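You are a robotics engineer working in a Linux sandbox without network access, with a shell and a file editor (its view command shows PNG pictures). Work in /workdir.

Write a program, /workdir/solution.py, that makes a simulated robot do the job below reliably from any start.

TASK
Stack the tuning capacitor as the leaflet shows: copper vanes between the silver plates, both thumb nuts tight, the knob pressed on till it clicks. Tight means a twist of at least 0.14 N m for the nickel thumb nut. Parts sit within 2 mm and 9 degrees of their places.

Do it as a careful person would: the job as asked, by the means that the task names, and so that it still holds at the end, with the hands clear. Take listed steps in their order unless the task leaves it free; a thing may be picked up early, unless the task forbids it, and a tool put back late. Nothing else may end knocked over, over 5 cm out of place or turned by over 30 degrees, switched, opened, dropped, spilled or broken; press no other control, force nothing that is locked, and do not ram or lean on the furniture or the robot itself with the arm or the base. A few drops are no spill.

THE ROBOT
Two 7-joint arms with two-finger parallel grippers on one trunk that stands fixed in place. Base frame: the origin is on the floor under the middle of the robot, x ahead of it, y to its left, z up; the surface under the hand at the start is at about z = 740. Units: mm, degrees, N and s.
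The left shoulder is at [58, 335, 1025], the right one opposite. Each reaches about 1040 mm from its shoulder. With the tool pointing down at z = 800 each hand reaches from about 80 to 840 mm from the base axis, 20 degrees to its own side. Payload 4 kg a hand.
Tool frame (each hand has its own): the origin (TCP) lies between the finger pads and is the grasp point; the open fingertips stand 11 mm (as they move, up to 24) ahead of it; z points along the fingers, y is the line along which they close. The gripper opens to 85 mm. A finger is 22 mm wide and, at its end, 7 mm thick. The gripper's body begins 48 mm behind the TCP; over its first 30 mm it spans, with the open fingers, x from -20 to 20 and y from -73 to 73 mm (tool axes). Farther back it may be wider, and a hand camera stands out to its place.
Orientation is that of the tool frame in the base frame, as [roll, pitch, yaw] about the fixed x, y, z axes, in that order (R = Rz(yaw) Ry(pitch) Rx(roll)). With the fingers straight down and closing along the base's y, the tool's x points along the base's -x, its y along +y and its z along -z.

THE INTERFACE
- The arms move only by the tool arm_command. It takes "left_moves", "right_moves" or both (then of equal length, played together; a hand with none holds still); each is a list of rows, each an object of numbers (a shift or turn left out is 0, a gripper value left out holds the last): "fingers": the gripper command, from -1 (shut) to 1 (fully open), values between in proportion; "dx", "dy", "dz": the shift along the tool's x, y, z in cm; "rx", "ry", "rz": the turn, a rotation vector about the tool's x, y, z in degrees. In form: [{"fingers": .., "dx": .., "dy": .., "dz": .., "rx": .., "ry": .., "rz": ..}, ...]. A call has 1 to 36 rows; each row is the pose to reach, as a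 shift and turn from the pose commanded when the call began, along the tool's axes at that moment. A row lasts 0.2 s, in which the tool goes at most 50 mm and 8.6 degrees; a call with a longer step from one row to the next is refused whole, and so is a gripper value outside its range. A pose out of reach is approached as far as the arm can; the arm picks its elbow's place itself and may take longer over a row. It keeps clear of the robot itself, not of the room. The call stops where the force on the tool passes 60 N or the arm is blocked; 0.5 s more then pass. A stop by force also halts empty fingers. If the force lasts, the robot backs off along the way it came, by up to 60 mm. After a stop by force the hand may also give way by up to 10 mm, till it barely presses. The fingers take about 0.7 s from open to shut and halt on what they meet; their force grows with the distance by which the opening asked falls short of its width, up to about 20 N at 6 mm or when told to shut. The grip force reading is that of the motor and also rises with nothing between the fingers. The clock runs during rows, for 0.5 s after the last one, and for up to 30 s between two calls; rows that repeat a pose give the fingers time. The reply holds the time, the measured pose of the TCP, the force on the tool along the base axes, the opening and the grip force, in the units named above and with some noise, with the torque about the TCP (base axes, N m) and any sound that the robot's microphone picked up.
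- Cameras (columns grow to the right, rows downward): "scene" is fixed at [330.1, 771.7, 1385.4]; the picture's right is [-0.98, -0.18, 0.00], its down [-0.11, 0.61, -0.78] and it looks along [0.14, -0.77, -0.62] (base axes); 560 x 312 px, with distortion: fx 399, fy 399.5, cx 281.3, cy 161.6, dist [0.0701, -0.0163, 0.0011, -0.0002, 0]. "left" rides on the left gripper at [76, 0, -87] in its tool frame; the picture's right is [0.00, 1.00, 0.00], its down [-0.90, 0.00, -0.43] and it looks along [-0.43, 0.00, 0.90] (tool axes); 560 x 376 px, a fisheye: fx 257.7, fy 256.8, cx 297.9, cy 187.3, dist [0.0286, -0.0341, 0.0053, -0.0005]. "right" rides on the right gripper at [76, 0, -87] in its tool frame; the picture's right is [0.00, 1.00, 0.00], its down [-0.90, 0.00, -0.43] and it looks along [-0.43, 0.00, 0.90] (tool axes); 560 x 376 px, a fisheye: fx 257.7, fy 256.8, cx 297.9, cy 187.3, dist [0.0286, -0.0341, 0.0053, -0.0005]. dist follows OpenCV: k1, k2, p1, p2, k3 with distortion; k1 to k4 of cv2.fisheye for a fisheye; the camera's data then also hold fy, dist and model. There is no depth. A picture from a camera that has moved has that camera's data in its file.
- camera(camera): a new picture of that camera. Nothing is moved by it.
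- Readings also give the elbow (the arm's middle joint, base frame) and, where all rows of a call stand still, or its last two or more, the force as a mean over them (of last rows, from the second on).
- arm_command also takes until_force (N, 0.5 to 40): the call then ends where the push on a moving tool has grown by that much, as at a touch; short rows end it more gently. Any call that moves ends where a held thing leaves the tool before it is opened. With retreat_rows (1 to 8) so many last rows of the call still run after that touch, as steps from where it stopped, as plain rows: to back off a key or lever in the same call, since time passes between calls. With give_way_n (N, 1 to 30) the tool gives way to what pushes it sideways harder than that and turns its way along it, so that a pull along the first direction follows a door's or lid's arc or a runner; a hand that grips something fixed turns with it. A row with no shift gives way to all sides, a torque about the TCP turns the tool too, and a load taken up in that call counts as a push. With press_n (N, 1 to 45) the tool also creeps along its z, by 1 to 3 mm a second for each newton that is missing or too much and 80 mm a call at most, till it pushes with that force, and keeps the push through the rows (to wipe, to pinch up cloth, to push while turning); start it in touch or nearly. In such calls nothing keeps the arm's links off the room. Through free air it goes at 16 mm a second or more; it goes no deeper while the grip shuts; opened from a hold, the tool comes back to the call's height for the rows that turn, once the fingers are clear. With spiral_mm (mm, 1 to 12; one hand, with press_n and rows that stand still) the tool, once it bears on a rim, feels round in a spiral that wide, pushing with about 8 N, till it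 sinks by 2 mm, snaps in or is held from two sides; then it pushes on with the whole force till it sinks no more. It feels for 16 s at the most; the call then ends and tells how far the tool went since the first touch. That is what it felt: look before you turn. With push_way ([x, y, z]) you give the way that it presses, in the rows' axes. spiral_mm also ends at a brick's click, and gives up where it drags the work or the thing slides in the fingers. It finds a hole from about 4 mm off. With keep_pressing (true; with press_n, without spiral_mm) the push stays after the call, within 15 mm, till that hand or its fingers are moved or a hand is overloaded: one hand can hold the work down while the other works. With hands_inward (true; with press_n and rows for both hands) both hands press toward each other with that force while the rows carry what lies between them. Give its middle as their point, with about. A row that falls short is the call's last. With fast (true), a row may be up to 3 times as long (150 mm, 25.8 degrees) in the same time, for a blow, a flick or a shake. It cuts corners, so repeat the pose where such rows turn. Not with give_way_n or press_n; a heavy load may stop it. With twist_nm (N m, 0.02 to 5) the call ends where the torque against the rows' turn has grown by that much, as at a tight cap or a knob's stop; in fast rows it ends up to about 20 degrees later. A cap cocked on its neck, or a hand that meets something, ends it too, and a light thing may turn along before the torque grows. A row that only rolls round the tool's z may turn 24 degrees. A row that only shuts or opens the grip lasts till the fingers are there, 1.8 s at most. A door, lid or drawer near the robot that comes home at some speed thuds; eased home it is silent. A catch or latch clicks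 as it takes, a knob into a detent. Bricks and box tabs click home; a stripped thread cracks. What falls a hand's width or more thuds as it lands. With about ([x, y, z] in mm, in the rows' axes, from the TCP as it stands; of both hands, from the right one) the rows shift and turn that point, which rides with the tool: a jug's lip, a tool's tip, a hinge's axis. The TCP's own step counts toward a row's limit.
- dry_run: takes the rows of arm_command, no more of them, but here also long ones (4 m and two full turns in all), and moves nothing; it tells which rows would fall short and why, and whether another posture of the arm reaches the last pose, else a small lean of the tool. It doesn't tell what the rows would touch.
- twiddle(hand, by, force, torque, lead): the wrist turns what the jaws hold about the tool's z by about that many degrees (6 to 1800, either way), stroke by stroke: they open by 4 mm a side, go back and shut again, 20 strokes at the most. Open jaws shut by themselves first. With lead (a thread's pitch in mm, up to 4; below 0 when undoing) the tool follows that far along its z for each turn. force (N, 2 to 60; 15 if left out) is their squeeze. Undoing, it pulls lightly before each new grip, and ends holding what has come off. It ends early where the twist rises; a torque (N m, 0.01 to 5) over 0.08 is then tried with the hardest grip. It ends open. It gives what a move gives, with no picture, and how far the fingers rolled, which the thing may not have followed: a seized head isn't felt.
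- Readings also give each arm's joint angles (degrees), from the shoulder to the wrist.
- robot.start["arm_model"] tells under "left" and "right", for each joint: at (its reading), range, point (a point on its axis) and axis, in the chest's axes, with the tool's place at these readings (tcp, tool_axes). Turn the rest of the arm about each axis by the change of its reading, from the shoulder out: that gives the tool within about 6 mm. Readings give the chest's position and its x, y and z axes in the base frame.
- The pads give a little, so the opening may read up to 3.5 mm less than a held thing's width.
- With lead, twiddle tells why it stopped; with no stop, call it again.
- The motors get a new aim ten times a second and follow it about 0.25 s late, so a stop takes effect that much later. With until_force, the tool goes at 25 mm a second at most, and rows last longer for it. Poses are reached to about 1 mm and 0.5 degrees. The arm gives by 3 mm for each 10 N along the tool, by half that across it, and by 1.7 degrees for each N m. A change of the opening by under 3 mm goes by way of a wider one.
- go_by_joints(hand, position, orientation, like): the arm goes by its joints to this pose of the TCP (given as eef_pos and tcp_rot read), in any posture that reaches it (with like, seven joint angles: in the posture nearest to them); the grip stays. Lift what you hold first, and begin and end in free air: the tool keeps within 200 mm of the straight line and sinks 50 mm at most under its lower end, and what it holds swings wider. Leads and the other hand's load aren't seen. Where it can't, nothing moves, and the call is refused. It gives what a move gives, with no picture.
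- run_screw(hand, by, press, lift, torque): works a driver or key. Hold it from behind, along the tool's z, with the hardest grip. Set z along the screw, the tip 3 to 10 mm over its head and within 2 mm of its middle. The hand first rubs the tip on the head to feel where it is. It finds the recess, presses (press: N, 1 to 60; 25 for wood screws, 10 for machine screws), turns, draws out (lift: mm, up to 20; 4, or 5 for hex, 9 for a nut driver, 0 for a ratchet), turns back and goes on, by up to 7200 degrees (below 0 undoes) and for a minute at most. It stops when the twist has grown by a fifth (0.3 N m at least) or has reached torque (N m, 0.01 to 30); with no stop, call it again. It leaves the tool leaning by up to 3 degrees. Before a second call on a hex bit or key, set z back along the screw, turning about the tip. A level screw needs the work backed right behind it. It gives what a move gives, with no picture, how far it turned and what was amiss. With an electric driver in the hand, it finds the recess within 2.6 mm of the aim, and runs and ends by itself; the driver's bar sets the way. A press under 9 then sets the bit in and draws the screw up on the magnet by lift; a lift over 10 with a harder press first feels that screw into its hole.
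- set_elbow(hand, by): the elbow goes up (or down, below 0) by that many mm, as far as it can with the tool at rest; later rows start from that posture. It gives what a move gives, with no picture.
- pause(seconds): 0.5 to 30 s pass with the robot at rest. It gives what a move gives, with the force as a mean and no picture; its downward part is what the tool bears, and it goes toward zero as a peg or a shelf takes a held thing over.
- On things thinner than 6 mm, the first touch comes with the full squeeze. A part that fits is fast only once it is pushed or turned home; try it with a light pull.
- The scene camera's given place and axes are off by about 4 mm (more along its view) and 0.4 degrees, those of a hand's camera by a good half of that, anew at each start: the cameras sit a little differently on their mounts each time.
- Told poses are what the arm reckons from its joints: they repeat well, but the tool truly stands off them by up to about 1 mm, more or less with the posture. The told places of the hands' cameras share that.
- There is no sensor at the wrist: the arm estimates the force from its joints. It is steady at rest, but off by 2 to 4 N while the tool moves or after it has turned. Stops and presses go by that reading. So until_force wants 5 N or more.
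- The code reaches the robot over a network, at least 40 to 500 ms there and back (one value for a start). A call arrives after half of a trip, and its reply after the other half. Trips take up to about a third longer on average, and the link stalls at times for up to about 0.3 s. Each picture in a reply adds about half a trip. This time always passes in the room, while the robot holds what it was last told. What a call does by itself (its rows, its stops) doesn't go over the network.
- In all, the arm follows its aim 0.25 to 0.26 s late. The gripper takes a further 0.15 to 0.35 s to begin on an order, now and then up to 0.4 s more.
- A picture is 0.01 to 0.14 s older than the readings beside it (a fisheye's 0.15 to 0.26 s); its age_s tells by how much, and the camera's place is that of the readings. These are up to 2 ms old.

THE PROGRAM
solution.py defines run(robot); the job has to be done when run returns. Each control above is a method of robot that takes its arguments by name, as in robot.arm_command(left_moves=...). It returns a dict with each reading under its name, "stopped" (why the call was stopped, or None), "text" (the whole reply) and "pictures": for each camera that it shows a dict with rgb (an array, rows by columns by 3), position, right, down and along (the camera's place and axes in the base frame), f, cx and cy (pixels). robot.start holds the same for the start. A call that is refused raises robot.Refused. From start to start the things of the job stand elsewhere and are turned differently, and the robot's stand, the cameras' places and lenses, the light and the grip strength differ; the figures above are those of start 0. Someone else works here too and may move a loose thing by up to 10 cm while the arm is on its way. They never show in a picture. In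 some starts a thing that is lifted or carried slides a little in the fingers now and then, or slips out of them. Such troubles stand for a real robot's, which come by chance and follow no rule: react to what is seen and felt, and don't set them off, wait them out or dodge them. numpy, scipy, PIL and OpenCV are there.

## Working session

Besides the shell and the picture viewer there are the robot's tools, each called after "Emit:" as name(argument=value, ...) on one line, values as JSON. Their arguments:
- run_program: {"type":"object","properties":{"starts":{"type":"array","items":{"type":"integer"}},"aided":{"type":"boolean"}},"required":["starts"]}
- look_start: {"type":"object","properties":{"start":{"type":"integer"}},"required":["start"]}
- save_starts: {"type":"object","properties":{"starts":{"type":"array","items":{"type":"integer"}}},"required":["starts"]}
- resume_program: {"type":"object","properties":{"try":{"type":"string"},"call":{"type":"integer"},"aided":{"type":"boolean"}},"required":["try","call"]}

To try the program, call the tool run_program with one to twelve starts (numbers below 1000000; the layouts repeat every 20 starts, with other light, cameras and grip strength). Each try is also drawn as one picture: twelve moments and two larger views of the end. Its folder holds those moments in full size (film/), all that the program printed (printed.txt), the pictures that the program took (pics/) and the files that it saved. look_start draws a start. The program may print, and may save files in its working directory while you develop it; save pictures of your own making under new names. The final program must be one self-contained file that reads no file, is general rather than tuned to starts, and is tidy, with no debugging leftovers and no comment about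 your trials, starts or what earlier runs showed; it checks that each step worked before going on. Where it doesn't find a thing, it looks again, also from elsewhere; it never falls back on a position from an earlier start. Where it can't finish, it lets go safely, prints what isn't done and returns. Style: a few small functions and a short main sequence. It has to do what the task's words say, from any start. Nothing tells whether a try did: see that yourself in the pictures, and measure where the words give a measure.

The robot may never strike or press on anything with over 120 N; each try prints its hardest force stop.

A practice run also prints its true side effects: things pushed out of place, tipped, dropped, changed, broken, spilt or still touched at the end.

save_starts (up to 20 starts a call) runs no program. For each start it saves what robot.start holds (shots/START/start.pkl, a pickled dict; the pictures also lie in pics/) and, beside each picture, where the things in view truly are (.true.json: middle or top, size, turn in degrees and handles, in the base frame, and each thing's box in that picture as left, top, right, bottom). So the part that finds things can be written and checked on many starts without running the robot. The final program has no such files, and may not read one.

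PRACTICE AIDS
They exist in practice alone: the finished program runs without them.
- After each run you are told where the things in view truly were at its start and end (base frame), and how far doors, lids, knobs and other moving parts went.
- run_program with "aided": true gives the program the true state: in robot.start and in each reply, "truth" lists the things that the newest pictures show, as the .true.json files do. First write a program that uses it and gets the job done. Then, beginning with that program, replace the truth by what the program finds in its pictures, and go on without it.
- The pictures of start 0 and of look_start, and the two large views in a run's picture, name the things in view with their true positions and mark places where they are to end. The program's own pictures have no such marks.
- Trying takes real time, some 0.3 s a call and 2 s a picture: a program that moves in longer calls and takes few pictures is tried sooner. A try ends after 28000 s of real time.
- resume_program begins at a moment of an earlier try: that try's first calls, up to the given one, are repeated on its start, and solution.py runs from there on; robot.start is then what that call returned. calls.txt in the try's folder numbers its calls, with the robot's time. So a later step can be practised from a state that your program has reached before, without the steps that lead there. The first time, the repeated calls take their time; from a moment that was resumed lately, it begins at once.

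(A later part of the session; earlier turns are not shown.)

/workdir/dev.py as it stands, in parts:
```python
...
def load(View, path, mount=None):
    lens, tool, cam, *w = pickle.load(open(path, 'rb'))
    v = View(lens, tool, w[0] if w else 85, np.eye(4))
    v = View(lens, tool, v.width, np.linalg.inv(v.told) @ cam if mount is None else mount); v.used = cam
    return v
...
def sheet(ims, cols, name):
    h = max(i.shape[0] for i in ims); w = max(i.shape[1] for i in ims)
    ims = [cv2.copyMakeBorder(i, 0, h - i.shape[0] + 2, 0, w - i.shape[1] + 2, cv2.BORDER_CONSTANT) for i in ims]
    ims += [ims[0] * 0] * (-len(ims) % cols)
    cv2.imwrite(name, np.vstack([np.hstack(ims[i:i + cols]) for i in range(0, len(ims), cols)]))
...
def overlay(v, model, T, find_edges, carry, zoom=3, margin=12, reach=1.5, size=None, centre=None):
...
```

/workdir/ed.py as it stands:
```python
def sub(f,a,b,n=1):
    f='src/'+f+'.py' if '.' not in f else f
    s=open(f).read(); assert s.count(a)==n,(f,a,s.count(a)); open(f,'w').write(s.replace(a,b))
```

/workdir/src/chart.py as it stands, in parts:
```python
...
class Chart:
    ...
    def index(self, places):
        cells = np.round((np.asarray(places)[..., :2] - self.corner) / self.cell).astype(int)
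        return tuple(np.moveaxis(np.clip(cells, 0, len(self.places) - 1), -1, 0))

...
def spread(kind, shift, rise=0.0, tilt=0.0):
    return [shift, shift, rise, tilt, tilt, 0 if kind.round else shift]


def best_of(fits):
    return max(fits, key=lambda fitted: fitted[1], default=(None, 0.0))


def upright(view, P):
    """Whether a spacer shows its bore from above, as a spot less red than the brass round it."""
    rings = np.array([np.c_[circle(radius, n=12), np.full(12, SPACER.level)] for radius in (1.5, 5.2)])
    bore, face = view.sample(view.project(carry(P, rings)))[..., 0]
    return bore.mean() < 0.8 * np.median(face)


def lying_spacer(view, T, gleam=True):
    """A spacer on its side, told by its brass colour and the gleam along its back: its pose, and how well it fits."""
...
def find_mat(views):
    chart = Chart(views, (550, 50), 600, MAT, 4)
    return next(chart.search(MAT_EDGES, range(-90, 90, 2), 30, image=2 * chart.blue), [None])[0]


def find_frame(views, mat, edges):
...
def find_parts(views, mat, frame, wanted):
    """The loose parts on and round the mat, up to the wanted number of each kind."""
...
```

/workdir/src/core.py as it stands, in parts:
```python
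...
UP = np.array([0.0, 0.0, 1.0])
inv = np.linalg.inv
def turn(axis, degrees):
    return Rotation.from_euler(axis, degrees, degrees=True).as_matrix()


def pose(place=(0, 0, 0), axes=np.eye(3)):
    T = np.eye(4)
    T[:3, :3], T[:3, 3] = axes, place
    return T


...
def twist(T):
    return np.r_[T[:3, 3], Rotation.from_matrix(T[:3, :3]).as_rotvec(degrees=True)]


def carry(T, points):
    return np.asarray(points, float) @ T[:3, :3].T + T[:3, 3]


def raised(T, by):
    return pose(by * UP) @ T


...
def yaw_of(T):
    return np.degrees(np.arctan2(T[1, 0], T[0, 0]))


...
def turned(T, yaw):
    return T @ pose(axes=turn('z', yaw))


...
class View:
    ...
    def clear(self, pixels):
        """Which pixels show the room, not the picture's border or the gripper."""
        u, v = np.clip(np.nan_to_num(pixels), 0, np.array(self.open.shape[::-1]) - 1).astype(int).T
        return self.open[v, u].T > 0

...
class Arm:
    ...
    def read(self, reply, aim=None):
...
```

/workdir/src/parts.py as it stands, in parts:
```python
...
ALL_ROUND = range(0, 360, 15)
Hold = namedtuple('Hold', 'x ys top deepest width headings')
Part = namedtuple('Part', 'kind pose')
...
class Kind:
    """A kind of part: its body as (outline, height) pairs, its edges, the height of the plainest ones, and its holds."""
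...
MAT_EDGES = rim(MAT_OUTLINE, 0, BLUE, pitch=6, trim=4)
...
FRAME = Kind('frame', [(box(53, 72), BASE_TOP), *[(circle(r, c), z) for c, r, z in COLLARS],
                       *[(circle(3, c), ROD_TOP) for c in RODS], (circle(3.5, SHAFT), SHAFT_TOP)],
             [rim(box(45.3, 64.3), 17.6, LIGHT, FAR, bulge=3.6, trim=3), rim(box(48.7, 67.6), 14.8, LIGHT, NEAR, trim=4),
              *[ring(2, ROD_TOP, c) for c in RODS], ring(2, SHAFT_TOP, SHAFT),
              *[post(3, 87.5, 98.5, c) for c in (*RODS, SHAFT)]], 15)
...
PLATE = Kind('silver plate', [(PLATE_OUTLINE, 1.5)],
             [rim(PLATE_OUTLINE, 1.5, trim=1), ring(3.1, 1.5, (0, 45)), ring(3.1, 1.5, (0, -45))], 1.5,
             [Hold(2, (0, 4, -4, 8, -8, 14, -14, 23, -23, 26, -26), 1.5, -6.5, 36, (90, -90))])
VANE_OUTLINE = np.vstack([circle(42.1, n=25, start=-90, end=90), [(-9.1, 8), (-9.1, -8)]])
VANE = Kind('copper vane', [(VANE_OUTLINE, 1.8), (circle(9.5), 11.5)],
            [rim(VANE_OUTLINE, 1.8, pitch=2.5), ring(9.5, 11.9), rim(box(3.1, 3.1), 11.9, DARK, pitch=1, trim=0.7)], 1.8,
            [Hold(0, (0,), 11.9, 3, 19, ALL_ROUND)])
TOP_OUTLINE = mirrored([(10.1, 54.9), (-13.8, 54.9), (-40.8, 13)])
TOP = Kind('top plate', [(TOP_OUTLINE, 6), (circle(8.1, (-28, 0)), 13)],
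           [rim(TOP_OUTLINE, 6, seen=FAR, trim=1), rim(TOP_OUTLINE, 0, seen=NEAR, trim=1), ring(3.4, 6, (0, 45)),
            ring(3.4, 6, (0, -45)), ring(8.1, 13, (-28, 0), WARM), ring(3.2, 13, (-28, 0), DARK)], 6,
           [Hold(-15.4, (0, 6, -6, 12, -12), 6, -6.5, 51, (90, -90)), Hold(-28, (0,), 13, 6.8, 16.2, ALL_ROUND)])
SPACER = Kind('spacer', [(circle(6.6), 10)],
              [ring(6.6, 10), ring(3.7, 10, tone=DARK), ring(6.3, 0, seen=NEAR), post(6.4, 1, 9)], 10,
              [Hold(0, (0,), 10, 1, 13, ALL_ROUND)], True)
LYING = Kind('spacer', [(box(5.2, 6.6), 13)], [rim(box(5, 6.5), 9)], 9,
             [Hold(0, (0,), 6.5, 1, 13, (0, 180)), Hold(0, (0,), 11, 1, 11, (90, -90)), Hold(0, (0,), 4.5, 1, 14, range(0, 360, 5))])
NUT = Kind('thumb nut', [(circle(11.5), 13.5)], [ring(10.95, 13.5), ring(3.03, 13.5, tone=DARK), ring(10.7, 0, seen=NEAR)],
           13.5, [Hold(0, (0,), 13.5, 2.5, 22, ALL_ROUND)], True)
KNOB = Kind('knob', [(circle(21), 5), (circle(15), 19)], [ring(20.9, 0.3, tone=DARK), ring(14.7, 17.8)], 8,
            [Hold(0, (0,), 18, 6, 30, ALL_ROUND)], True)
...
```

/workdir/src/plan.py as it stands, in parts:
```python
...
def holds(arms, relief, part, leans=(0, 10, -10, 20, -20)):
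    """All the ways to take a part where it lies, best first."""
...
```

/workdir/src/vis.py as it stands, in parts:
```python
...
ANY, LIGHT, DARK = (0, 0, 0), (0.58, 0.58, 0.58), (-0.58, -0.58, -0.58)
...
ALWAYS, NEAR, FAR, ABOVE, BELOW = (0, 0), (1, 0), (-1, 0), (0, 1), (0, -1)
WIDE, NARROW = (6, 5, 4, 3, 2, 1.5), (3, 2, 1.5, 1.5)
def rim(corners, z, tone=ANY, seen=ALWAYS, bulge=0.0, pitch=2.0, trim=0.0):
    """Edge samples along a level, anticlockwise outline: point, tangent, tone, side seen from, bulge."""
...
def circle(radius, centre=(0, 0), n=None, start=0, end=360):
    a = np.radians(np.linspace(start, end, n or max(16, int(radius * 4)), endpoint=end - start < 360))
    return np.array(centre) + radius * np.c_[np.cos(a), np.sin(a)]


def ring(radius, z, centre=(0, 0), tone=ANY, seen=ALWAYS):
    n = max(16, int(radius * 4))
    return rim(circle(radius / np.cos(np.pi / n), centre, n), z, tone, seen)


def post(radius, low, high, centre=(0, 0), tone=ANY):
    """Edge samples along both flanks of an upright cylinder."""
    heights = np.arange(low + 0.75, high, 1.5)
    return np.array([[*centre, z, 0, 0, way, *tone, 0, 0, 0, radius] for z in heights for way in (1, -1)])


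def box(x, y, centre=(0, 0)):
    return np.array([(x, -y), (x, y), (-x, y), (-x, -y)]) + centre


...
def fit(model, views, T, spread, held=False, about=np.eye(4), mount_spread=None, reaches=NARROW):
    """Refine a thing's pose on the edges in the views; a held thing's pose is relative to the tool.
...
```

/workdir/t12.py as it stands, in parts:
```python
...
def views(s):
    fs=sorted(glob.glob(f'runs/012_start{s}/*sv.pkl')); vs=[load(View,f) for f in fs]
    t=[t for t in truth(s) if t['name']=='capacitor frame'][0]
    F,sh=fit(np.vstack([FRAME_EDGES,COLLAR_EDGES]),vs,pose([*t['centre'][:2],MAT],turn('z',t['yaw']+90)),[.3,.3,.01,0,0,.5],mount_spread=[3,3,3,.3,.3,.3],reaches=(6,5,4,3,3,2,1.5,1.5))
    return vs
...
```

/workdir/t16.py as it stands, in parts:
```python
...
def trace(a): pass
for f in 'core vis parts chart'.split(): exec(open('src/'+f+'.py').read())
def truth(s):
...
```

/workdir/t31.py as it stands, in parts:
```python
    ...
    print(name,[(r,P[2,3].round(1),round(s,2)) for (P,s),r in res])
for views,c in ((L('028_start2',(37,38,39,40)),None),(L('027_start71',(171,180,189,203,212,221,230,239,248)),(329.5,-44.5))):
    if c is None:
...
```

View /workdir/v/s.png

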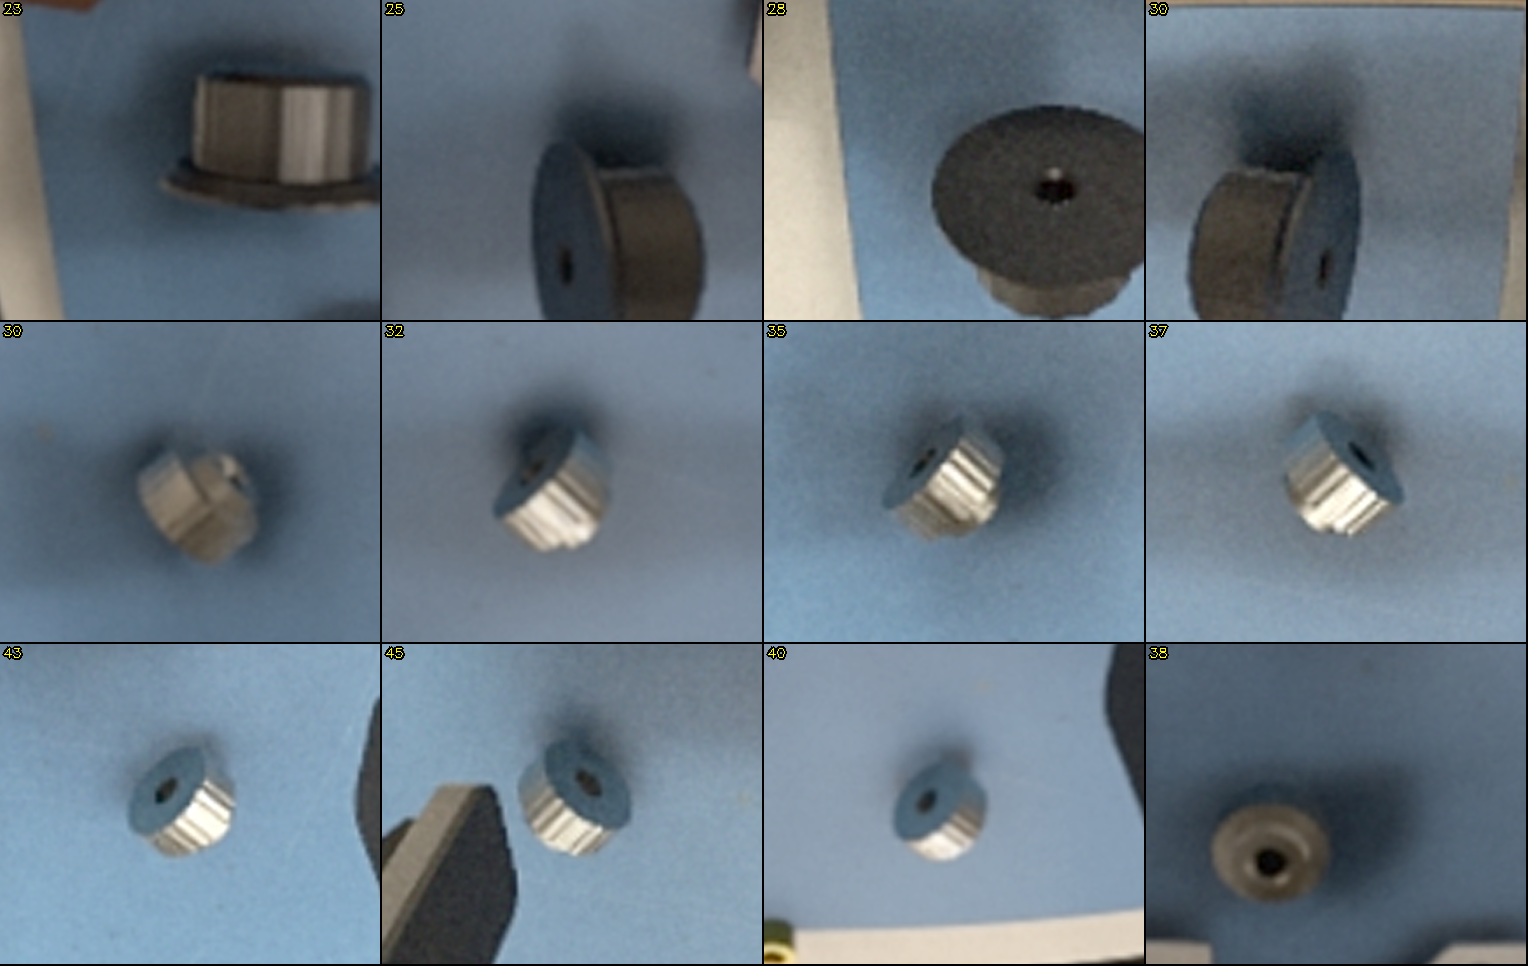

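```bash
cd /workdir && python - <<'E'
from ed import sub
sub('core','from scipy.spatial.transform','from scipy.spatial import ConvexHull\nfrom scipy.spatial.transform')
sub('parts','''    """A kind of part: its body as (outline, height) pairs, its edges, the height of the plainest ones, and its holds."""

    def __init__(self, name, solids, edges, level, holds=(), round_=False):
        self.name, self.solids, self.edges, self.level = name, solids, np.vstack(edges), level
        self.holds, self.round = holds, round_
        self.outline, self.tip = solids[0][0], 0
        self.hull = np.array([(*corner, z) for outline, top in solids for corner in outline for z in (0, top)])
        self.radius = np.linalg.norm(self.outline, axis=1).max()
''','''    """A kind of part: its body as (outline, height) pairs, its edges, the height of the plainest ones, and its holds.

    A part that lies wrongly is a kind of its own; tip is the tool's lean at which it is let go to right it.
    """

    def __init__(self, name, solids, edges, level, holds=(), round_=False, tip=0):
        self.name, self.solids, self.edges, self.level = name, solids, np.vstack(edges), level
        self.holds, self.round, self.tip, self.family = holds, round_, tip, [self]
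        self.outline = solids[0][0]
        self.hull = np.array([(*corner, z) for outline, top in solids for corner in outline for z in (0, top)])
        self.radius = np.linalg.norm(self.outline, axis=1).max()

    def add_toppled(self, angle, edges, level, holds, tip):
        """Add a way to lie after a fall, turned over by an angle; the edges are given as on the upright part."""
        T = pose(axes=turn('yz', [angle, 180])) @ pose(-self.hull[:, 2].max() / 2 * UP)
        T = raised(T, -carry(T, self.hull)[:, 2].min())
        hull, edges, R = carry(T, self.hull), np.vstack(edges), T[:3, :3].T
        edges = np.c_[carry(T, edges[:, :3]), edges[:, 3:6] @ R, -edges[:, 6:9], edges[:, 9:12] @ R, edges[:, 12]]
        solid = hull[ConvexHull(hull[:, :2]).vertices, :2], hull[:, 2].max()
        kind = Kind(self.name, [solid], [edges], level, holds, angle == 180, tip)
        kind.hull, kind.family = hull, self.family
        self.family.append(kind)
''')
sub('parts','''Hold(0, (0,), 4.5, 1, 14, range(0, 360, 5))])''','''Hold(0, (0,), 4.5, 1, 14, range(0, 360, 5))],
             tip=35)''')
sub('parts','[(circle(21), 5), (circle(15), 19)]','[(circle(21), 2.5), (circle(15), 18.5)]')
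sub('parts','''

def leaflet():''','''
VANE.add_toppled(163, [rim(VANE_OUTLINE, 0, pitch=2.5), rim(box(3.1, 3.1), 0, DARK, pitch=1, trim=0.7)], 9,
                 [Hold(10, (7.5 * side,), 4.6, 0.6, 60, (-50 * side,)) for side in (1, -1)], 75)
TOP.add_toppled(167, [rim(TOP_OUTLINE, 0, seen=FAR, trim=1), rim(TOP_OUTLINE, 6, seen=NEAR, trim=1),
                      ring(3.4, 0, (0, 45)), ring(3.4, 0, (0, -45)), ring(3.2, 0, (-28, 0))], 10,
                [Hold(-14, (0,), 5.8, 0.6, 51, (90, -90))], 75)
NUT.add_toppled(180, [ring(10.95, 4), ring(7, 0), ring(3.2, 0.5, tone=DARK)], 10,
                [Hold(0, (0,), 9.5, 0.6, 22, ALL_ROUND)], 55)
NUT.add_toppled(90, [ring(10.95, 13.5, seen=NEAR), ring(10.95, 4, seen=NEAR), post(10.95, 4.5, 13.5), ring(7, 0, seen=NEAR),
                     ring(10.95, 13.5, seen=ABOVE), ring(3.1, 13.5, seen=ABOVE), ring(3.1, 0, seen=BELOW)], 17,
                [Hold(-2, (0,), 11, 2, 22, (0,))], 45)
KNOB.add_toppled(180, [ring(20.9, 0, tone=DARK), ring(3.2, 0)], 18, [Hold(0, (0,), 17, 8, 42, ALL_ROUND)], 55)
KNOB.add_toppled(110, [ring(20.9, 0, seen=BELOW), ring(20.9, 2, seen=NEAR), ring(14.9, 18, seen=NEAR), post(14.9, 8, 18)], 20,
                 [Hold(8, (0,), 19, 9, 42, (0,))], 55)


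def leaflet():''')
sub('chart','edges[edges[:, 5] == 0]','edges[np.abs(edges[:, 5]) < 0.7]')
sub('chart','''def examine(kind, views, guesses):
    """Fit a part from the best of some guesses, level or else askew: (part, share of its edges that are there)."""
    P, share = best_of(fit(kind.edges, views, T, spread(kind, 4), reaches=WIDE) for T in guesses)
    if kind is SPACER and not (share > 0.62 and upright(views[0], P)):
        kind, (P, share) = LYING, best_of(lying_spacer(views[0], T) for T in guesses)
    elif not kind.round:
        askew, better = fit(kind.edges, views, P, spread(kind, 4, 8, 10), reaches=WIDE)
        if better > share + 0.1:
            P, share = askew, better
    return Part(kind, P), share
''','''def fit_kind(kind, views, guesses):
    """Fit a part from the best of some guesses, level or else askew: (part, share of its edges that are there)."""
    if kind.tip and not kind.round and kind.radius < 30:
        guesses = [turned(T, yaw) for T in guesses for yaw in (0, 180, 20, 200, -20, 160)]
    P, share = best_of(fit(kind.edges, views, T, spread(kind, 4), reaches=WIDE) for T in guesses)
    if kind is SPACER and not (share > 0.62 and upright(views[0], P)):
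        kind, (P, share) = LYING, best_of(lying_spacer(views[0], T) for T in guesses)
    elif kind.radius > 30:
        askew, better = fit(kind.edges, views, P, spread(kind, 4, 8, 10), reaches=WIDE)
        if better > share + 0.1:
            P, share = askew, better
    return Part(kind, P), share


def examine(kind, views, guesses):
    """Of the ways in which a part can lie, the one that fits the views best."""
    fits = [fit_kind(other, views, guesses) for other in kind.family]
    if len(fits) > 1: log('     ways', [round(share, 2) for _, share in fits])  # dev
    return best_of(fits)
''')
sub('chart','''    for kind in (PLATE, TOP, VANE, KNOB, NUT, SPACER):
        if not wanted[kind]:
            continue
''','''    for kind in (way for kind in (PLATE, TOP, VANE, KNOB, NUT, SPACER) for way in kind.family):
        lacking = wanted[kind.name] - sum(part.kind.name == kind.name for part in parts)
        if not lacking:
            continue
''')
sub('chart','len(found) == wanted[kind]','len(found) == lacking')
sub('chart',"""log('  found', kind.name, part.kind is LYING,""","""log('  found', kind.name, kind.family.index(kind), part.kind.family.index(part.kind), part.kind is LYING,""")
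sub('job','Counter(step.kind for step in self.todo)','Counter(step.kind.name for step in self.todo)')
E
cat t16.py; cat > t32.py <<'E'
import sys,time
from dev import *
def trace(a): pass
LOG=[]
def log(*a): LOG.append(' '.join(map(str,a)))
for f in 'core vis parts chart'.split(): exec(open('src/'+f+'.py').read())
S={'a':('027_start75',40,'vane'),'b':('029_start10',26,'vane'),'c':('028_start2',41,'nut knob'),'d':('028_start3',46,'nut knob'),'e':('029_start6',27,'nut'),'f':('029_start9',51,'knob nut vane'),'g':('027_start71',148,'nut'),'h':('027_start71',172,'nut')}
exec(open('scenes.py').read())
for key in sys.argv[1]:
    run,n,show=S[key]; t=time.time()
    mount=None; last=load(View,f'runs/{run}/v{n+1:03d}.pkl')
    V=[load(View,f'runs/{run}/v{i:03d}.pkl') for i in range(n,n+7)]
    mat=find_mat(V[:1]); V=V[1:]; F=find_frame(V,mat,FRAME.edges); mat=fit(MAT_EDGES,V,mat,[6,6,0,0,0,2],reaches=(10,8)+WIDE)[0]
    LOG.clear()
    want=Counter({k.name:c for k,c in ((VANE,3),(NUT,2),(KNOB,1),(TOP,1)) if any(s in k.name for s in show.split())})
    if 'more' in sys.argv: want=Counter({k:c+1 for k,c in want.items()})
    parts=find_parts(V,mat,F,want)
    print('==',run,[(p.kind.name,p.kind.family.index(p.kind),p.pose[:3,3].round().tolist(),round(yaw_of(p.pose))) for p in parts],round(time.time()-t))
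    for a,b in zip(LOG[::2],LOG[1::2]):
        if float(b.split()[-1])>float(sys.argv[2]): print(' '.join(b.replace('False','').split()[1:]),a.split('ways')[1])
E
touch scenes.py; python t32.py abcdefg 0.5
```

```text
import pickle,time,glob,sys,json
from dev import *
def trace(a): pass
for f in 'core vis parts chart'.split(): exec(open('src/'+f+'.py').read())
def truth(s):
    th=[]
    for f in glob.glob(f'shots/{s%20}/**/*.true.json',recursive=True):
        for t in json.load(open(f))['things']:
            if not any(t['name']==u['name'] and t['centre']==u['centre'] for u in th): th.append(t)
    return th
rows=[]
def log(*a): rows.append(a)
VS=pickle.load(open('vs.pkl','rb'))
def scene(s):
    vs=[View(*a) for a in VS[s]]
    M=find_mat([load(View,f'runs/012_start{s}/001_over.pkl')]); M=fit(MAT_EDGES,vs,M,[6,6,0,0,0,2],reaches=(10,8)+WIDE)[0]
    F=find_frame(vs,M,np.vstack([FRAME.edges,COLLAR_EDGES]))
    return vs,M,F,find_parts(vs,M,F,Counter(p.kind for p in leaflet()))
if __name__=='__main__':
  out={}
  for s in VS:
    rows.clear(); t=time.time(); vs,M,F,parts=scene(s)
    br=[round(float(r[1]),2) for r in rows if 'brassy' in r[0]]; rows[:]=[r for r in rows if 'brassy' not in r[0]]
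    out[s]=(M,F,[([PLATE,VANE,TOP,KNOB,NUT,SPACER,LYING].index(p.kind),p.pose) for p in parts])
    print(s,round(time.time()-t),'frame',rows[0][2],[sum(p.kind is k for p in parts) for k in (PLATE,VANE,TOP,KNOB,NUT,SPACER,LYING)],'rej',sum(r[5]<=.55 for r in rows[1:]),'min',min(r[5] for r in rows[1:] if r[5]>.55),'minscore',min(r[4] for r in rows[1:] if r[5]>.55 and r[1]=='spacer'),br)
    for t in truth(s):
        if t['name']=='brass spacer':
            p=min((p for p in parts if p.kind in (SPACER,LYING)),key=lambda p:np.linalg.norm(p.pose[:2,3]-t['centre'][:2]))
            d=carry(p.pose,[0,0,p.kind.solids[0][1]/2])-t['centre']
            if np.abs(d).max()>1.6 or (t['tilt']==90)!=(p.kind is LYING) or t['tilt']==90: print('    truth',t['centre'],t['tilt'],d.round(1),p.kind is LYING,round((yaw_of(p.pose)-t['yaw'])%180-90))
  pickle.dump(out,open('sc.pkl','wb'))
== 027_start75 [('copper vane', 0, [311.0, -170.0, 751.0], 0), ('copper vane', 0, [311.0, -170.0, 751.0], 0), ('copper vane', 1, [431.0, -205.0, 751.0], 157)] 5
copper vane 0 0 [ 310.51 -170.17 751. 0. 0. 0.18] 0.75 0.92  [0.92, 0.82]
copper vane 0 0 [ 395.22 -167.55 751. 0. 0. -2.64] 0.53 0.77  [0.77, 0.41]
copper vane 0 1 [ 431.49 -205.22 751. 0. 0. 156.74] 0.46 0.84  [0.56, 0.84]
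copper vane 0 1 [368.85 311.21 746.99 -0.89 8.15 89.38] 0.44 0.51  [0.4, 0.51]
copper vane 1 0 [ 310.5 -170.18 751. 0. 0. 0.18] 0.87 0.93  [0.93, 0.82]
copper vane 1 1 [ 431.48 -205.23 751. 0. 0. 156.66] 0.73 0.84  [0.55, 0.84]
== 029_start10 [('copper vane', 0, [585.0, -170.0, 751.0], 0), ('copper vane', 0, [498.0, -170.0, 751.0], 0), ('copper vane', 1, [443.0, -28.0, 751.0], -96)] 3
copper vane 0 0 [ 585.43 -170.49 751. 0. 0. -0.06] 0.79 0.91  [0.91, 0.69]
copper vane 0 0 [ 497.76 -170.16 751. 0. 0. -0.35] 0.74 0.95  [0.95, 0.82]
copper vane 0 1 [443. -28. 751. -0. -0. -95.83] 0.63 0.99  [0.4, 0.99]
== 028_start2 [('thumb nut', 1, [433.0, 207.0, 751.0], 0)] 31
knob 2 2 [667.04 194.37 740. 0. 0. -4.57] 0.53 0.54  [0.31, 0.28, 0.54]
knob 2 2 [687.73 9.4 740. 0. 0. -10.56] 0.5 0.53  [0.25, 0.32, 0.53]
knob 2 2 [ 350.44 -221.04 740. 0. 0. -89.94] 0.49 0.51  [0.3, 0.29, 0.51]
knob 2 2 [685.86 199.07 740. 0. 0. -38.25] 0.49 0.54  [0.4, 0.46, 0.54]
knob 2 2 [ 671.1 299.89 740. -0. -0. -149.87] 0.48 0.52  [0.3, 0.34, 0.52]
knob 2 2 [ 456. -224.31 740. -0. -0. -91.04] 0.48 0.59  [0.25, 0.22, 0.59]
knob 2 2 [676.27 311.18 740. 0. 0. -53.72] 0.47 0.57  [0.34, 0.27, 0.57]
knob 2 2 [504.53 401.05 740. 0. 0. 85.25] 0.46 0.51  [0.27, 0.23, 0.51]
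thumb nut 0 1 [433.37 206.7 751. 0. 0. 0. ] 0.95 0.83  [0.65, 0.83, 0.55]
thumb nut 0 1 [ 397.13 -119.04 751. 0. 0. 0. ] 0.61 0.54  [0.42, 0.54, 0.36]
thumb nut 0 2 [ 334.67 163.99 751. -0. -0. -141.3 ] 0.55 0.75  [0.44, 0.38, 0.75]
thumb nut 1 1 [ 397.11 -119.02 751. 0. 0. 0. ] 0.67 0.54  [0.41, 0.54, 0.37]
thumb nut 1 2 [695.82 397.26 740. 0. 0. 179.35] 0.42 0.52  [0.43, 0.47, 0.52]
thumb nut 1 2 [ 334.67 163.99 751. -0. -0. -141.3 ] 0.41 0.75  [0.44, 0.38, 0.75]
thumb nut 2 2 [675.53 33.5 740. 0. 0. 3.73] 0.67 0.51  [0.4, 0.45, 0.51]
thumb nut 2 2 [675.51 25.67 740. 0. 0. 19.86] 0.67 0.51  [0.46, 0.45, 0.51]
thumb nut 2 2 [673.83 61.82 740. 0. 0. 3.2 ] 0.67 0.52  [0.36, 0.42, 0.52]
thumb nut 2 2 [677.58 6.04 740. 0. 0. 2.41] 0.67 0.51  [0.49, 0.42, 0.51]
thumb nut 2 2 [ 599.87 -272.4 740. -0. -0. -129.35] 0.62 0.58  [0.37, 0.3, 0.58]
thumb nut 2 0 [ 686.12 14.54 740. -0. -0. -172. ] 0.6 0.58  [0.58, 0.45, 0.56]
thumb nut 2 2 [659.17 276.88 740. 0. 0. 177.35] 0.59 0.54  [0.44, 0.48, 0.54]
thumb nut 2 2 [ 667.71 177.59 740. -0. -0. -160.03] 0.57 0.52  [0.36, 0.45, 0.52]
thumb nut 2 2 [ 644.57 -261.39 740. 0. 0. 174.05] 0.56 0.56  [0.39, 0.48, 0.56]
thumb nut 2 2 [ 600.15 -272.76 740. -0. -0. -131. ] 0.56 0.56  [0.41, 0.47, 0.56]
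thumb nut 2 2 [ 588.95 -258.97 740. -0. -0. -157.52] 0.56 0.61  [0.25, 0.27, 0.61]
thumb nut 2 2 [656.95 313.23 740. 0. 0. 175.86] 0.55 0.54  [0.53, 0.41, 0.54]
thumb nut 2 2 [692.77 221.96 740. 0. 0. 143.67] 0.55 0.62  [0.38, 0.39, 0.62]
== 028_start3 [('thumb nut', 0, [373.0, 9.0, 751.0], 0), ('thumb nut', 2, [701.0, 396.0, 740.0], -107)] 31
knob 0 2 [ 557.54 -150.96 751. 0. 0. 162.19] 0.55 0.51  [0.45, 0.48, 0.51]
knob 0 2 [428.12 278.16 751. 0. 0. 179.97] 0.49 0.52  [0.37, 0.25, 0.52]
knob 1 2 [ 560.05 -146.11 751. -0. -0. -179.03] 0.45 0.54  [0.44, 0.47, 0.54]
knob 2 2 [468.3 409.56 740. 0. 0. 72.63] 0.58 0.57  [0.4, 0.24, 0.57]
knob 2 2 [ 488. -225.49 740. -0. -0. -90.35] 0.54 0.71  [0.36, 0.34, 0.71]
knob 2 2 [ 294.1 -222.83 740. 0. 0. -89.84] 0.54 0.59  [0.41, 0.39, 0.59]
knob 2 2 [447.42 401.48 740. 0. 0. 95.48] 0.54 0.54  [0.44, 0.4, 0.54]
knob 2 2 [412.57 400.14 740. 0. 0. 68.16] 0.54 0.61  [0.46, 0.48, 0.61]
knob 2 2 [ 506.08 -224.93 740. 0. 0. -85.66] 0.53 0.62  [0.41, 0.35, 0.62]
knob 2 2 [ 323.45 -222.59 740. 0. 0. -87.24] 0.53 0.59  [0.41, 0.38, 0.59]
knob 2 2 [456.08 430.11 740. 0. 0. -85.67] 0.52 0.51  [0.32, 0.34, 0.51]
knob 2 2 [ 458.56 -225.58 740. -0. -0. -91.6 ] 0.52 0.6  [0.34, 0.36, 0.6]
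knob 2 2 [319.23 400.75 740. 0. 0. 83.98] 0.52 0.59  [0.38, 0.41, 0.59]
knob 2 2 [362.82 400.37 740. 0. 0. 90.14] 0.51 0.58  [0.41, 0.35, 0.58]
knob 2 2 [436.43 420.83 740. 0. 0. 89.43] 0.51 0.57  [0.34, 0.26, 0.57]
knob 2 2 [507.24 448.58 740. 0. 0. 150.86] 0.51 0.54  [0.33, 0.41, 0.54]
knob 2 2 [ 437.35 -225.57 740. 0. 0. -78.14] 0.51 0.59  [0.4, 0.27, 0.59]
knob 2 2 [338.59 400.83 740. 0. 0. 86.66] 0.51 0.57  [0.38, 0.46, 0.57]
knob 2 2 [277.47 450.93 740. 0. 0. 179.08] 0.5 0.52  [0.33, 0.27, 0.52]
knob 2 2 [ 384.26 -222.86 740. 0. 0. -89.24] 0.5 0.64  [0.36, 0.38, 0.64]
knob 2 2 [394.52 399.07 740. 0. 0. 65. ] 0.5 0.6  [0.45, 0.43, 0.6]
knob 2 2 [691.15 122.78 740. 0. 0. -10.92] 0.5 0.72  [0.37, 0.39, 0.72]
knob 2 2 [482.38 400.97 740. 0. 0. 94.67] 0.5 0.57  [0.42, 0.39, 0.57]
knob 2 2 [696.56 210.88 740. 0. 0. -1.55] 0.5 0.63  [0.41, 0.44, 0.63]
knob 2 2 [ 529.74 -224.12 740. 0. 0. -81.47] 0.49 0.59  [0.31, 0.32, 0.59]
knob 2 2 [523.66 461.01 740. 0. 0. 112.28] 0.49 0.58  [0.34, 0.45, 0.58]
knob 2 2 [ 345.37 -226.84 740. 0. 0. -75.1 ] 0.49 0.62  [0.39, 0.45, 0.62]
knob 2 2 [ 221.76 -286.81 740. -0. -0. -178.11] 0.49 0.64  [0.32, 0.32, 0.64]
knob 2 2 [699.23 252.66 740. 0. 0. -0.41] 0.48 0.72  [0.4, 0.5, 0.72]
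knob 2 2 [673.02 -19.14 740. 0. 0. -5.22] 0.48 0.61  [0.36, 0.3, 0.61]
knob 2 2 [689.25 -72.54 740. 0. 0. -1.15] 0.48 0.58  [0.38, 0.35, 0.58]
knob 2 2 [669.75 -46.91 740. 0. 0. 11.17] 0.48 0.56  [0.37, 0.29, 0.56]
knob 2 2 [507.39 402.01 740. 0. 0. 86.29] 0.47 0.59  [0.43, 0.3, 0.59]
knob 2 2 [563.04 400.15 740. 0. 0. 89.75] 0.47 0.74  [0.43, 0.3, 0.74]
knob 2 2 [474.92 434.71 740. 0. 0. 78.78] 0.47 0.53  [0.33, 0.35, 0.53]
knob 2 2 [ 674.15 -219.84 740. -0. -0. -99.98] 0.47 0.57  [0.37, 0.37, 0.57]
knob 2 2 [647.86 453.04 740. 0. 0. 0.96] 0.47 0.57  [0.31, 0.28, 0.57]
knob 2 2 [538.53 400.24 740. 0. 0. 89.19] 0.46 0.62  [0.54, 0.35, 0.62]
thumb nut 0 0 [372.71 9.18 751. 0. 0. 0. ] 0.96 0.84  [0.84, 0.46, 0.56]
thumb nut 0 1 [ 325.68 -141.35 751. 0. 0. 0. ] 0.6 0.58  [0.53, 0.58, 0.57]
thumb nut 0 2 [ 568.54 -151.33 751. -0. -0. -161.3 ] 0.58 0.64  [0.45, 0.53, 0.64]
thumb nut 0 2 [339.43 71.9 751. 0. 0. 143.92] 0.56 0.67  [0.51, 0.58, 0.67]
thumb nut 0 0 [ 486.98 -120.01 751. 0. 0. 0. ] 0.53 0.57  [0.57, 0.56, 0.52]
thumb nut 0 2 [ 551.21 -150.82 751. 0. 0. 179.4 ] 0.51 0.72  [0.51, 0.51, 0.72]
thumb nut 0 1 [ 390.53 -114.12 751. 0. 0. 0. ] 0.51 0.58  [0.55, 0.58, 0.48]
thumb nut 0 2 [540.48 86. 751. 0. 0. 23.7 ] 0.48 0.53  [0.41, 0.42, 0.53]
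thumb nut 0 2 [244.01 -50.34 740. 0. 0. -20.4 ] 0.46 0.54  [0.42, 0.45, 0.54]
thumb nut 0 1 [517.38 -12.8 751. 0. 0. 0. ] 0.42 0.53  [0.31, 0.53, 0.49]
thumb nut 0 1 [550.13 -43.71 751. 0. 0. 0. ] 0.42 0.52  [0.4, 0.52, 0.48]
thumb nut 0 2 [ 274.1 -235.26 740. 0. 0. -19.6 ] 0.41 0.61  [0.55, 0.44, 0.61]
thumb nut 1 1 [550.17 -43.69 751. 0. 0. 0. ] 0.63 0.52  [0.39, 0.52, 0.5]
thumb nut 1 1 [517.38 -12.8 751. 0. 0. 0. ] 0.63 0.53  [0.31, 0.53, 0.49]
thumb nut 1 2 [242.52 -54.28 740. 0. 0. -19.17] 0.58 0.53  [0.46, 0.53, 0.53]
thumb nut 1 1 [ 390.53 -114.13 751. 0. 0. 0. ] 0.56 0.57  [0.55, 0.57, 0.48]
thumb nut 1 2 [540.48 86. 751. 0. 0. 23.7 ] 0.56 0.53  [0.41, 0.42, 0.53]
thumb nut 1 1 [ 325.68 -141.35 751. 0. 0. 0. ] 0.55 0.58  [0.53, 0.58, 0.57]
thumb nut 1 2 [260.82 65.55 740. 0. 0. 159.33] 0.5 0.58  [0.41, 0.53, 0.58]
thumb nut 1 2 [339.35 71.98 751. 0. 0. 144.58] 0.48 0.63  [0.47, 0.47, 0.63]
thumb nut 1 0 [ 486.97 -120.02 751. 0. 0. 0. ] 0.46 0.57  [0.57, 0.45, 0.52]
thumb nut 1 2 [ 568.58 -151.31 751. -0. -0. -161.71] 0.43 0.63  [0.53, 0.52, 0.63]
thumb nut 2 2 [ 478.43 -225.43 740. 0. 0. -73.71] 0.69 0.52  [0.42, 0.43, 0.52]
thumb nut 2 2 [ 561.41 -223.17 740. 0. 0. 110.66] 0.69 0.57  [0.46, 0.5, 0.57]
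thumb nut 2 2 [677.18 -65.74 740. 0. 0. -7.34] 0.69 0.62  [0.48, 0.5, 0.62]
thumb nut 2 2 [682.37 -31.09 740. 0. 0. -24.3 ] 0.68 0.57  [0.45, 0.55, 0.57]
thumb nut 2 2 [686.11 -50.13 740. 0. 0. 18.75] 0.68 0.55  [0.49, 0.52, 0.55]
thumb nut 2 2 [ 463.22 -225.46 740. 0. 0. -77.07] 0.68 0.54  [0.45, 0.43, 0.54]
thumb nut 2 2 [687.81 -16.02 740. 0. 0. 18.83] 0.68 0.55  [0.48, 0.5, 0.55]
thumb nut 2 2 [ 492.52 -224.94 740. 0. 0. -68.34] 0.68 0.59  [0.4, 0.5, 0.59]
thumb nut 2 2 [ 512.67 -225.21 740. -0. -0. -107.86] 0.67 0.58  [0.46, 0.45, 0.58]
thumb nut 2 2 [ 452.75 -224.62 740. -0. -0. -107.34] 0.67 0.54  [0.42, 0.43, 0.54]
thumb nut 2 2 [679.17 -81.46 740. 0. 0. -24.5 ] 0.67 0.62  [0.45, 0.57, 0.62]
thumb nut 2 2 [ 525.78 -224.17 740. 0. 0. -64.29] 0.66 0.52  [0.5, 0.47, 0.52]
thumb nut 2 0 [ 549.77 -222.43 740. 0. 0. 88. ] 0.66 0.54  [0.54, 0.48, 0.52]
thumb nut 2 2 [ 445.14 -231.53 740. -0. -0. -110.79] 0.66 0.53  [0.41, 0.47, 0.53]
thumb nut 2 2 [ 429.01 -228.3 740. -0. -0. -104.33] 0.65 0.52  [0.41, 0.44, 0.52]
thumb nut 2 2 [685.19 -6.32 740. 0. 0. -6.08] 0.65 0.55  [0.54, 0.55, 0.55]
thumb nut 2 2 [ 604.51 -271.86 740. 0. 0. 43.1 ] 0.62 0.6  [0.54, 0.56, 0.6]
thumb nut 2 2 [ 687.32 -53.93 740. -0. -0. -149.92] 0.61 0.54  [0.52, 0.51, 0.54]
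thumb nut 2 2 [437.26 415.9 740. 0. 0. 109.61] 0.61 0.59  [0.45, 0.44, 0.59]
thumb nut 2 2 [ 568.55 -151.32 751. -0. -0. -158.63] 0.6 0.6  [0.49, 0.43, 0.6]
thumb nut 2 2 [ 404.78 -227.1 740. 0. 0. -68.71] 0.59 0.54  [0.44, 0.53, 0.54]
thumb nut 2 1 [ 365.22 -222.9 740. 0. 0. 76. ] 0.58 0.55  [0.45, 0.55, 0.54]
thumb nut 2 2 [464.54 420.52 740. 0. 0. 110.15] 0.58 0.51  [0.42, 0.39, 0.51]
thumb nut 2 2 [ 338.79 -214.35 740. 0. 0. 84.39] 0.58 0.55  [0.43, 0.44, 0.55]
thumb nut 2 2 [695.82 211.28 740. 0. 0. 177.67] 0.58 0.68  [0.63, 0.54, 0.68]
thumb nut 2 2 [449.18 425.62 740. 0. 0. 68. ] 0.58 0.53  [0.49, 0.42, 0.53]
thumb nut 2 2 [480.61 423.97 740. 0. 0. -70.02] 0.57 0.53  [0.46, 0.47, 0.53]
thumb nut 2 2 [ 278.32 433.91 740. -0. -0. -166.93] 0.57 0.53  [0.48, 0.47, 0.53]
thumb nut 2 2 [478.04 428.36 740. 0. 0. 105.06] 0.57 0.54  [0.51, 0.47, 0.54]
thumb nut 2 2 [ 589.56 -246.51 740. 0. 0. 24.94] 0.57 0.55  [0.43, 0.49, 0.55]
thumb nut 2 2 [ 676.59 -233.22 740. 0. 0. 88.57] 0.57 0.59  [0.39, 0.49, 0.59]
thumb nut 2 2 [ 658.58 -236.74 740. 0. 0. 108.72] 0.56 0.56  [0.52, 0.54, 0.56]
thumb nut 2 2 [690.53 100. 740. 0. 0. -9.8 ] 0.56 0.57  [0.44, 0.42, 0.57]
thumb nut 2 2 [ 274.49 464.48 740. -0. -0. -178.5 ] 0.55 0.59  [0.43, 0.47, 0.59]
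thumb nut 2 2 [477.13 404.55 740. 0. 0. -70.27] 0.55 0.62  [0.46, 0.45, 0.62]
thumb nut 2 2 [696.06 241.29 740. 0. 0. -2.81] 0.55 0.59  [0.47, 0.52, 0.59]
thumb nut 2 2 [436.66 250.58 751. 0. 0. -85.06] 0.55 0.56  [0.35, 0.36, 0.56]
thumb nut 2 0 [527.21 407.16 740. 0. 0. 88. ] 0.55 0.6  [0.6, 0.46, 0.58]
thumb nut 2 2 [ 551.2 -150.8 751. 0. 0. 179.17] 0.54 0.73  [0.5, 0.52, 0.73]
thumb nut 2 2 [ 701.03 395.54 740. -0. -0. -107.48] 0.54 0.84  [0.57, 0.65, 0.84]
== 029_start6 [('thumb nut', 0, [404.0, -46.0, 751.0], 0)] 18
thumb nut 0 0 [403.54 -46.41 751. 0. 0. 0. ] 0.97 0.82  [0.82, 0.45, 0.53]
thumb nut 0 2 [ 369.81 173.42 751. -0. -0. -139.38] 0.53 0.76  [0.42, 0.44, 0.76]
thumb nut 0 2 [ 357.84 -118.15 751. 0. 0. 161.73] 0.52 0.51  [0.5, 0.46, 0.51]
thumb nut 0 2 [ 656.33 -57.88 740. -0. -0. -179.51] 0.41 0.51  [0.35, 0.49, 0.51]
thumb nut 1 1 [ 306.72 -157.98 740. 0. 0. 0. ] 0.52 0.52  [0.24, 0.52, 0.38]
thumb nut 1 2 [ 357.84 -118.15 751. 0. 0. 161.73] 0.49 0.51  [0.5, 0.46, 0.51]
thumb nut 1 2 [ 369.81 173.42 751. -0. -0. -139.38] 0.44 0.76  [0.42, 0.44, 0.76]
thumb nut 2 2 [739.32 -93.32 740. 0. 0. 1.07] 0.68 0.57  [0.34, 0.37, 0.57]
thumb nut 2 1 [ 742.18 -120.39 740. 0. 0. 4. ] 0.68 0.53  [0.37, 0.53, 0.51]
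thumb nut 2 2 [737.39 -66.98 740. 0. 0. 1.77] 0.68 0.57  [0.39, 0.51, 0.57]
thumb nut 2 2 [737.86 -80.37 740. 0. 0. 1.11] 0.67 0.61  [0.42, 0.42, 0.61]
thumb nut 2 2 [736.92 -57.39 740. 0. 0. 1.84] 0.67 0.61  [0.38, 0.46, 0.61]
thumb nut 2 2 [ 740.19 -130.47 740. 0. 0. 0.78] 0.67 0.55  [0.39, 0.55, 0.55]
thumb nut 2 2 [743.98 47.76 740. 0. 0. -16.23] 0.62 0.61  [0.52, 0.56, 0.61]
thumb nut 2 2 [ 648.55 -274.86 740. -0. -0. -150.95] 0.62 0.57  [0.44, 0.41, 0.57]
thumb nut 2 2 [730.87 150.05 740. 0. 0. -17.44] 0.61 0.53  [0.47, 0.5, 0.53]
thumb nut 2 2 [ 645.38 -259.73 740. 0. 0. 23.08] 0.58 0.57  [0.27, 0.29, 0.57]
thumb nut 2 2 [ 637.85 -251.24 740. -0. -0. -161.04] 0.57 0.54  [0.41, 0.34, 0.54]
thumb nut 2 2 [736.31 57.19 740. 0. 0. -3.29] 0.57 0.54  [0.38, 0.45, 0.54]
thumb nut 2 2 [ 700.34 -258.15 740. 0. 0. -1.84] 0.56 0.54  [0.4, 0.38, 0.54]
thumb nut 2 2 [ 735.95 16.5 740. -0. -0. -164.92] 0.56 0.51  [0.37, 0.43, 0.51]
== 029_start9 [('copper vane', 0, [446.0, 243.0, 751.0], -176), ('copper vane', 0, [589.0, -68.0, 751.0], -1), ('copper vane', 0, [442.0, 132.0, 754.0], 34), ('thumb nut', 0, [418.0, 20.0, 751.0], 0), ('thumb nut', 0, [426.0, -22.0, 751.0], 0)] 15
copper vane 0 0 [ 445.82 242.6 751. -0. -0. -176.22] 0.76 0.94  [0.94, 0.68]
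copper vane 0 0 [588.65 -68.42 751. 0. 0. -0.56] 0.75 0.89  [0.89, 0.67]
copper vane 0 0 [442.19 131.73 753.91 6.38 -10.43 34.24] 0.72 0.9  [0.9, 0.77]
knob 0 2 [ 492.91 -156.58 740. 0. 0. 153.5 ] 0.47 0.51  [0.48, 0.39, 0.51]
knob 0 2 [ 481.19 -153.78 740. 0. 0. -23.9 ] 0.42 0.54  [0.45, 0.44, 0.54]
knob 2 2 [569.06 468.18 740. 0. 0. 84.62] 0.57 0.62  [0.33, 0.31, 0.62]
knob 2 2 [533.33 456.95 740. 0. 0. 70.8 ] 0.55 0.58  [0.35, 0.33, 0.58]
knob 2 2 [789.37 229.7 740. 0. 0. -4.14] 0.53 0.63  [0.35, 0.29, 0.63]
knob 2 2 [ 630.91 -171.43 740. -0. -0. -110.38] 0.53 0.61  [0.35, 0.29, 0.61]
knob 2 2 [ 394.71 -173.42 740. 0. 0. -89.35] 0.53 0.56  [0.29, 0.35, 0.56]
knob 2 2 [ 595.46 -172.68 740. 0. 0. -70.51] 0.53 0.55  [0.31, 0.36, 0.55]
knob 2 2 [508.67 459.13 740. 0. 0. 64.66] 0.53 0.57  [0.46, 0.26, 0.57]
knob 2 2 [ 425.3 -182.1 740. -0. -0. -92.91] 0.52 0.55  [0.41, 0.25, 0.55]
knob 2 2 [635.21 -3.45 751. 0. 0. -11.36] 0.52 0.51  [0.35, 0.3, 0.51]
knob 2 2 [810.34 93.35 740. 0. 0. 171.14] 0.51 0.6  [0.34, 0.37, 0.6]
knob 2 2 [794.54 276.83 740. 0. 0. -8.18] 0.51 0.63  [0.27, 0.47, 0.63]
knob 2 2 [580.96 463.68 740. 0. 0. 101.61] 0.51 0.53  [0.39, 0.32, 0.53]
knob 2 2 [ 591.18 -175.25 740. -0. -0. -90.63] 0.51 0.61  [0.39, 0.33, 0.61]
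knob 2 2 [ 552.21 -175.39 740. -0. -0. -98.89] 0.51 0.53  [0.34, 0.32, 0.53]
knob 2 2 [ 774.12 -168.09 740. -0. -0. -92.09] 0.5 0.51  [0.45, 0.38, 0.51]
knob 2 2 [550.93 451.16 740. 0. 0. 95.06] 0.5 0.58  [0.37, 0.34, 0.58]
knob 2 2 [450.2 449.7 740. 0. 0. 90.19] 0.49 0.63  [0.38, 0.3, 0.63]
knob 2 2 [500.94 450.4 740. 0. 0. 91.84] 0.48 0.57  [0.36, 0.29, 0.57]
knob 2 2 [ 649.68 -170.34 740. 0. 0. -64.55] 0.48 0.58  [0.36, 0.28, 0.58]
knob 2 2 [413.17 450.74 740. 0. 0. 85.74] 0.48 0.62  [0.33, 0.26, 0.62]
knob 2 2 [611.13 505.53 740. 0. 0. 152.92] 0.48 0.62  [0.29, 0.35, 0.62]
knob 2 2 [658.29 449.96 740. 0. 0. 89.77] 0.48 0.64  [0.41, 0.3, 0.64]
knob 2 2 [ 338.42 -239.32 740. -0. -0. -178.85] 0.48 0.54  [0.25, 0.28, 0.54]
knob 2 2 [ 753.22 -240.39 740. 0. 0. -1.09] 0.47 0.62  [0.36, 0.3, 0.62]
knob 2 2 [773.05 251.6 740. 0. 0. -5.91] 0.46 0.62  [0.43, 0.25, 0.62]
knob 2 2 [773.66 227.83 740. 0. 0. -18.37] 0.46 0.63  [0.37, 0.35, 0.63]
knob 2 2 [798.25 64.52 740. 0. 0. 19.53] 0.46 0.64  [0.27, 0.41, 0.64]
knob 2 2 [684.19 451.17 740. 0. 0. 96.67] 0.46 0.58  [0.4, 0.33, 0.58]
thumb nut 0 0 [417.63 20.35 751. 0. 0. 0. ] 0.95 0.83  [0.83, 0.4, 0.51]
thumb nut 0 0 [426.39 -22.21 751. 0. 0. 0. ] 0.94 0.87  [0.87, 0.45, 0.53]
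== 027_start71 [('thumb nut', 0, [328.0, -45.0, 751.0], 0), ('thumb nut', 0, [314.0, -73.0, 751.0], 0)] 3
thumb nut 0 0 [328.3 -45.08 751. 0. 0. 0. ] 0.95 0.7  [0.7, 0.68, 0.5]
thumb nut 0 0 [314.22 -73.23 751. 0. 0. 0. ] 0.95 0.71  [0.71, 0.46, 0.53]
```

```bash
cd /workdir && cat > t33.py <<'E'
from dev import *
def trace(a): pass
def log(*a): pass
for f in 'core vis parts chart'.split(): exec(open('src/'+f+'.py').read())
def L(run,ns): return [load(View,f'runs/{run}/v{n:03d}.pkl') for n in ns]
ims=[]
for run,ns,K,c in (('028_start2',(23,25,22,24),KNOB.family[2],(565,185)),('028_start3',(28,30,27,29),KNOB.family[2],(560,-150)),('028_start2',(30,32,29,31),NUT.family[2],(335,164)),('028_start3',(35,37,34,36),NUT.family[2],(339,72)),('029_start6',(24,26,23,25),NUT.family[2],(370,173))):
    V=L(run,ns); R=[]
    for y in range(0,360,30):
        for d in (((0,0),(8,0),(-8,0),(0,8),(0,-8)) if K.radius>20 else ((0,0),)): R.append(fit(K.edges,V,pose([c[0]+d[0],c[1]+d[1],751],turn('z',y)),spread(K,5),reaches=(8,)+WIDE))
    P,s=best_of(R); Q,q=fit(K.edges,V,P,[3,3,3,0,8,4],reaches=WIDE)
    print(twist(P),round(s,2),twist(inv(P)@Q),round(q,2),'rev',[[round(fit(K.edges,[v],turned(P,a)@pose([(a>0)*4,0,0]),spread(K,3),reaches=WIDE)[1],2) for a in (0,180)] for v in V])
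    ims+=[overlay(v,K.edges,Q,find_edges,carry,zoom=2.6 if K.radius>20 else 4,size=(100,100) if K.radius>20 else (65,65)) for v in V[:2]]
sheet(ims,5,'v/s.png')
E
python t33.py
```

```text
[561.87 178.72 751.     0.     0.   105.91] 0.27 [-0.37 -0.25  1.66 -0.   -0.1  -3.79] 0.24 rev [[0.22, 0.14], [0.18, 0.27], [0.29, 0.19], [0.32, 0.37]]
[ 557.67 -149.32  751.     -0.     -0.    -91.68] 0.74 [-0.15 -0.09 -0.53  0.    0.05  0.76] 0.75 rev [[0.72, 0.24], [0.73, 0.3], [0.76, 0.3], [0.81, 0.41]]
[ 334.12  163.57  751.     -0.     -0.   -135.28] 0.72 [ 0.81 -0.1  -0.59 -0.   -2.31 -0.07] 0.78 rev [[0.75, 0.58], [0.67, 0.57], [0.68, 0.61], [0.77, 0.56]]
[338.68  72.15 751.     0.     0.   135.76] 0.86 [ 0.09 -0.06  0.17 -0.   -0.42 -0.32] 0.86 rev [[0.86, 0.64], [0.89, 0.67], [0.82, 0.62], [0.86, 0.66]]
[ 369.38  173.37  751.     -0.     -0.   -134.88] 0.77 [ 0.51 -0.05 -0.01  0.   -1.52 -0.26] 0.8 rev [[0.83, 0.56], [0.72, 0.53], [0.73, 0.71], [0.79, 0.56]]
```

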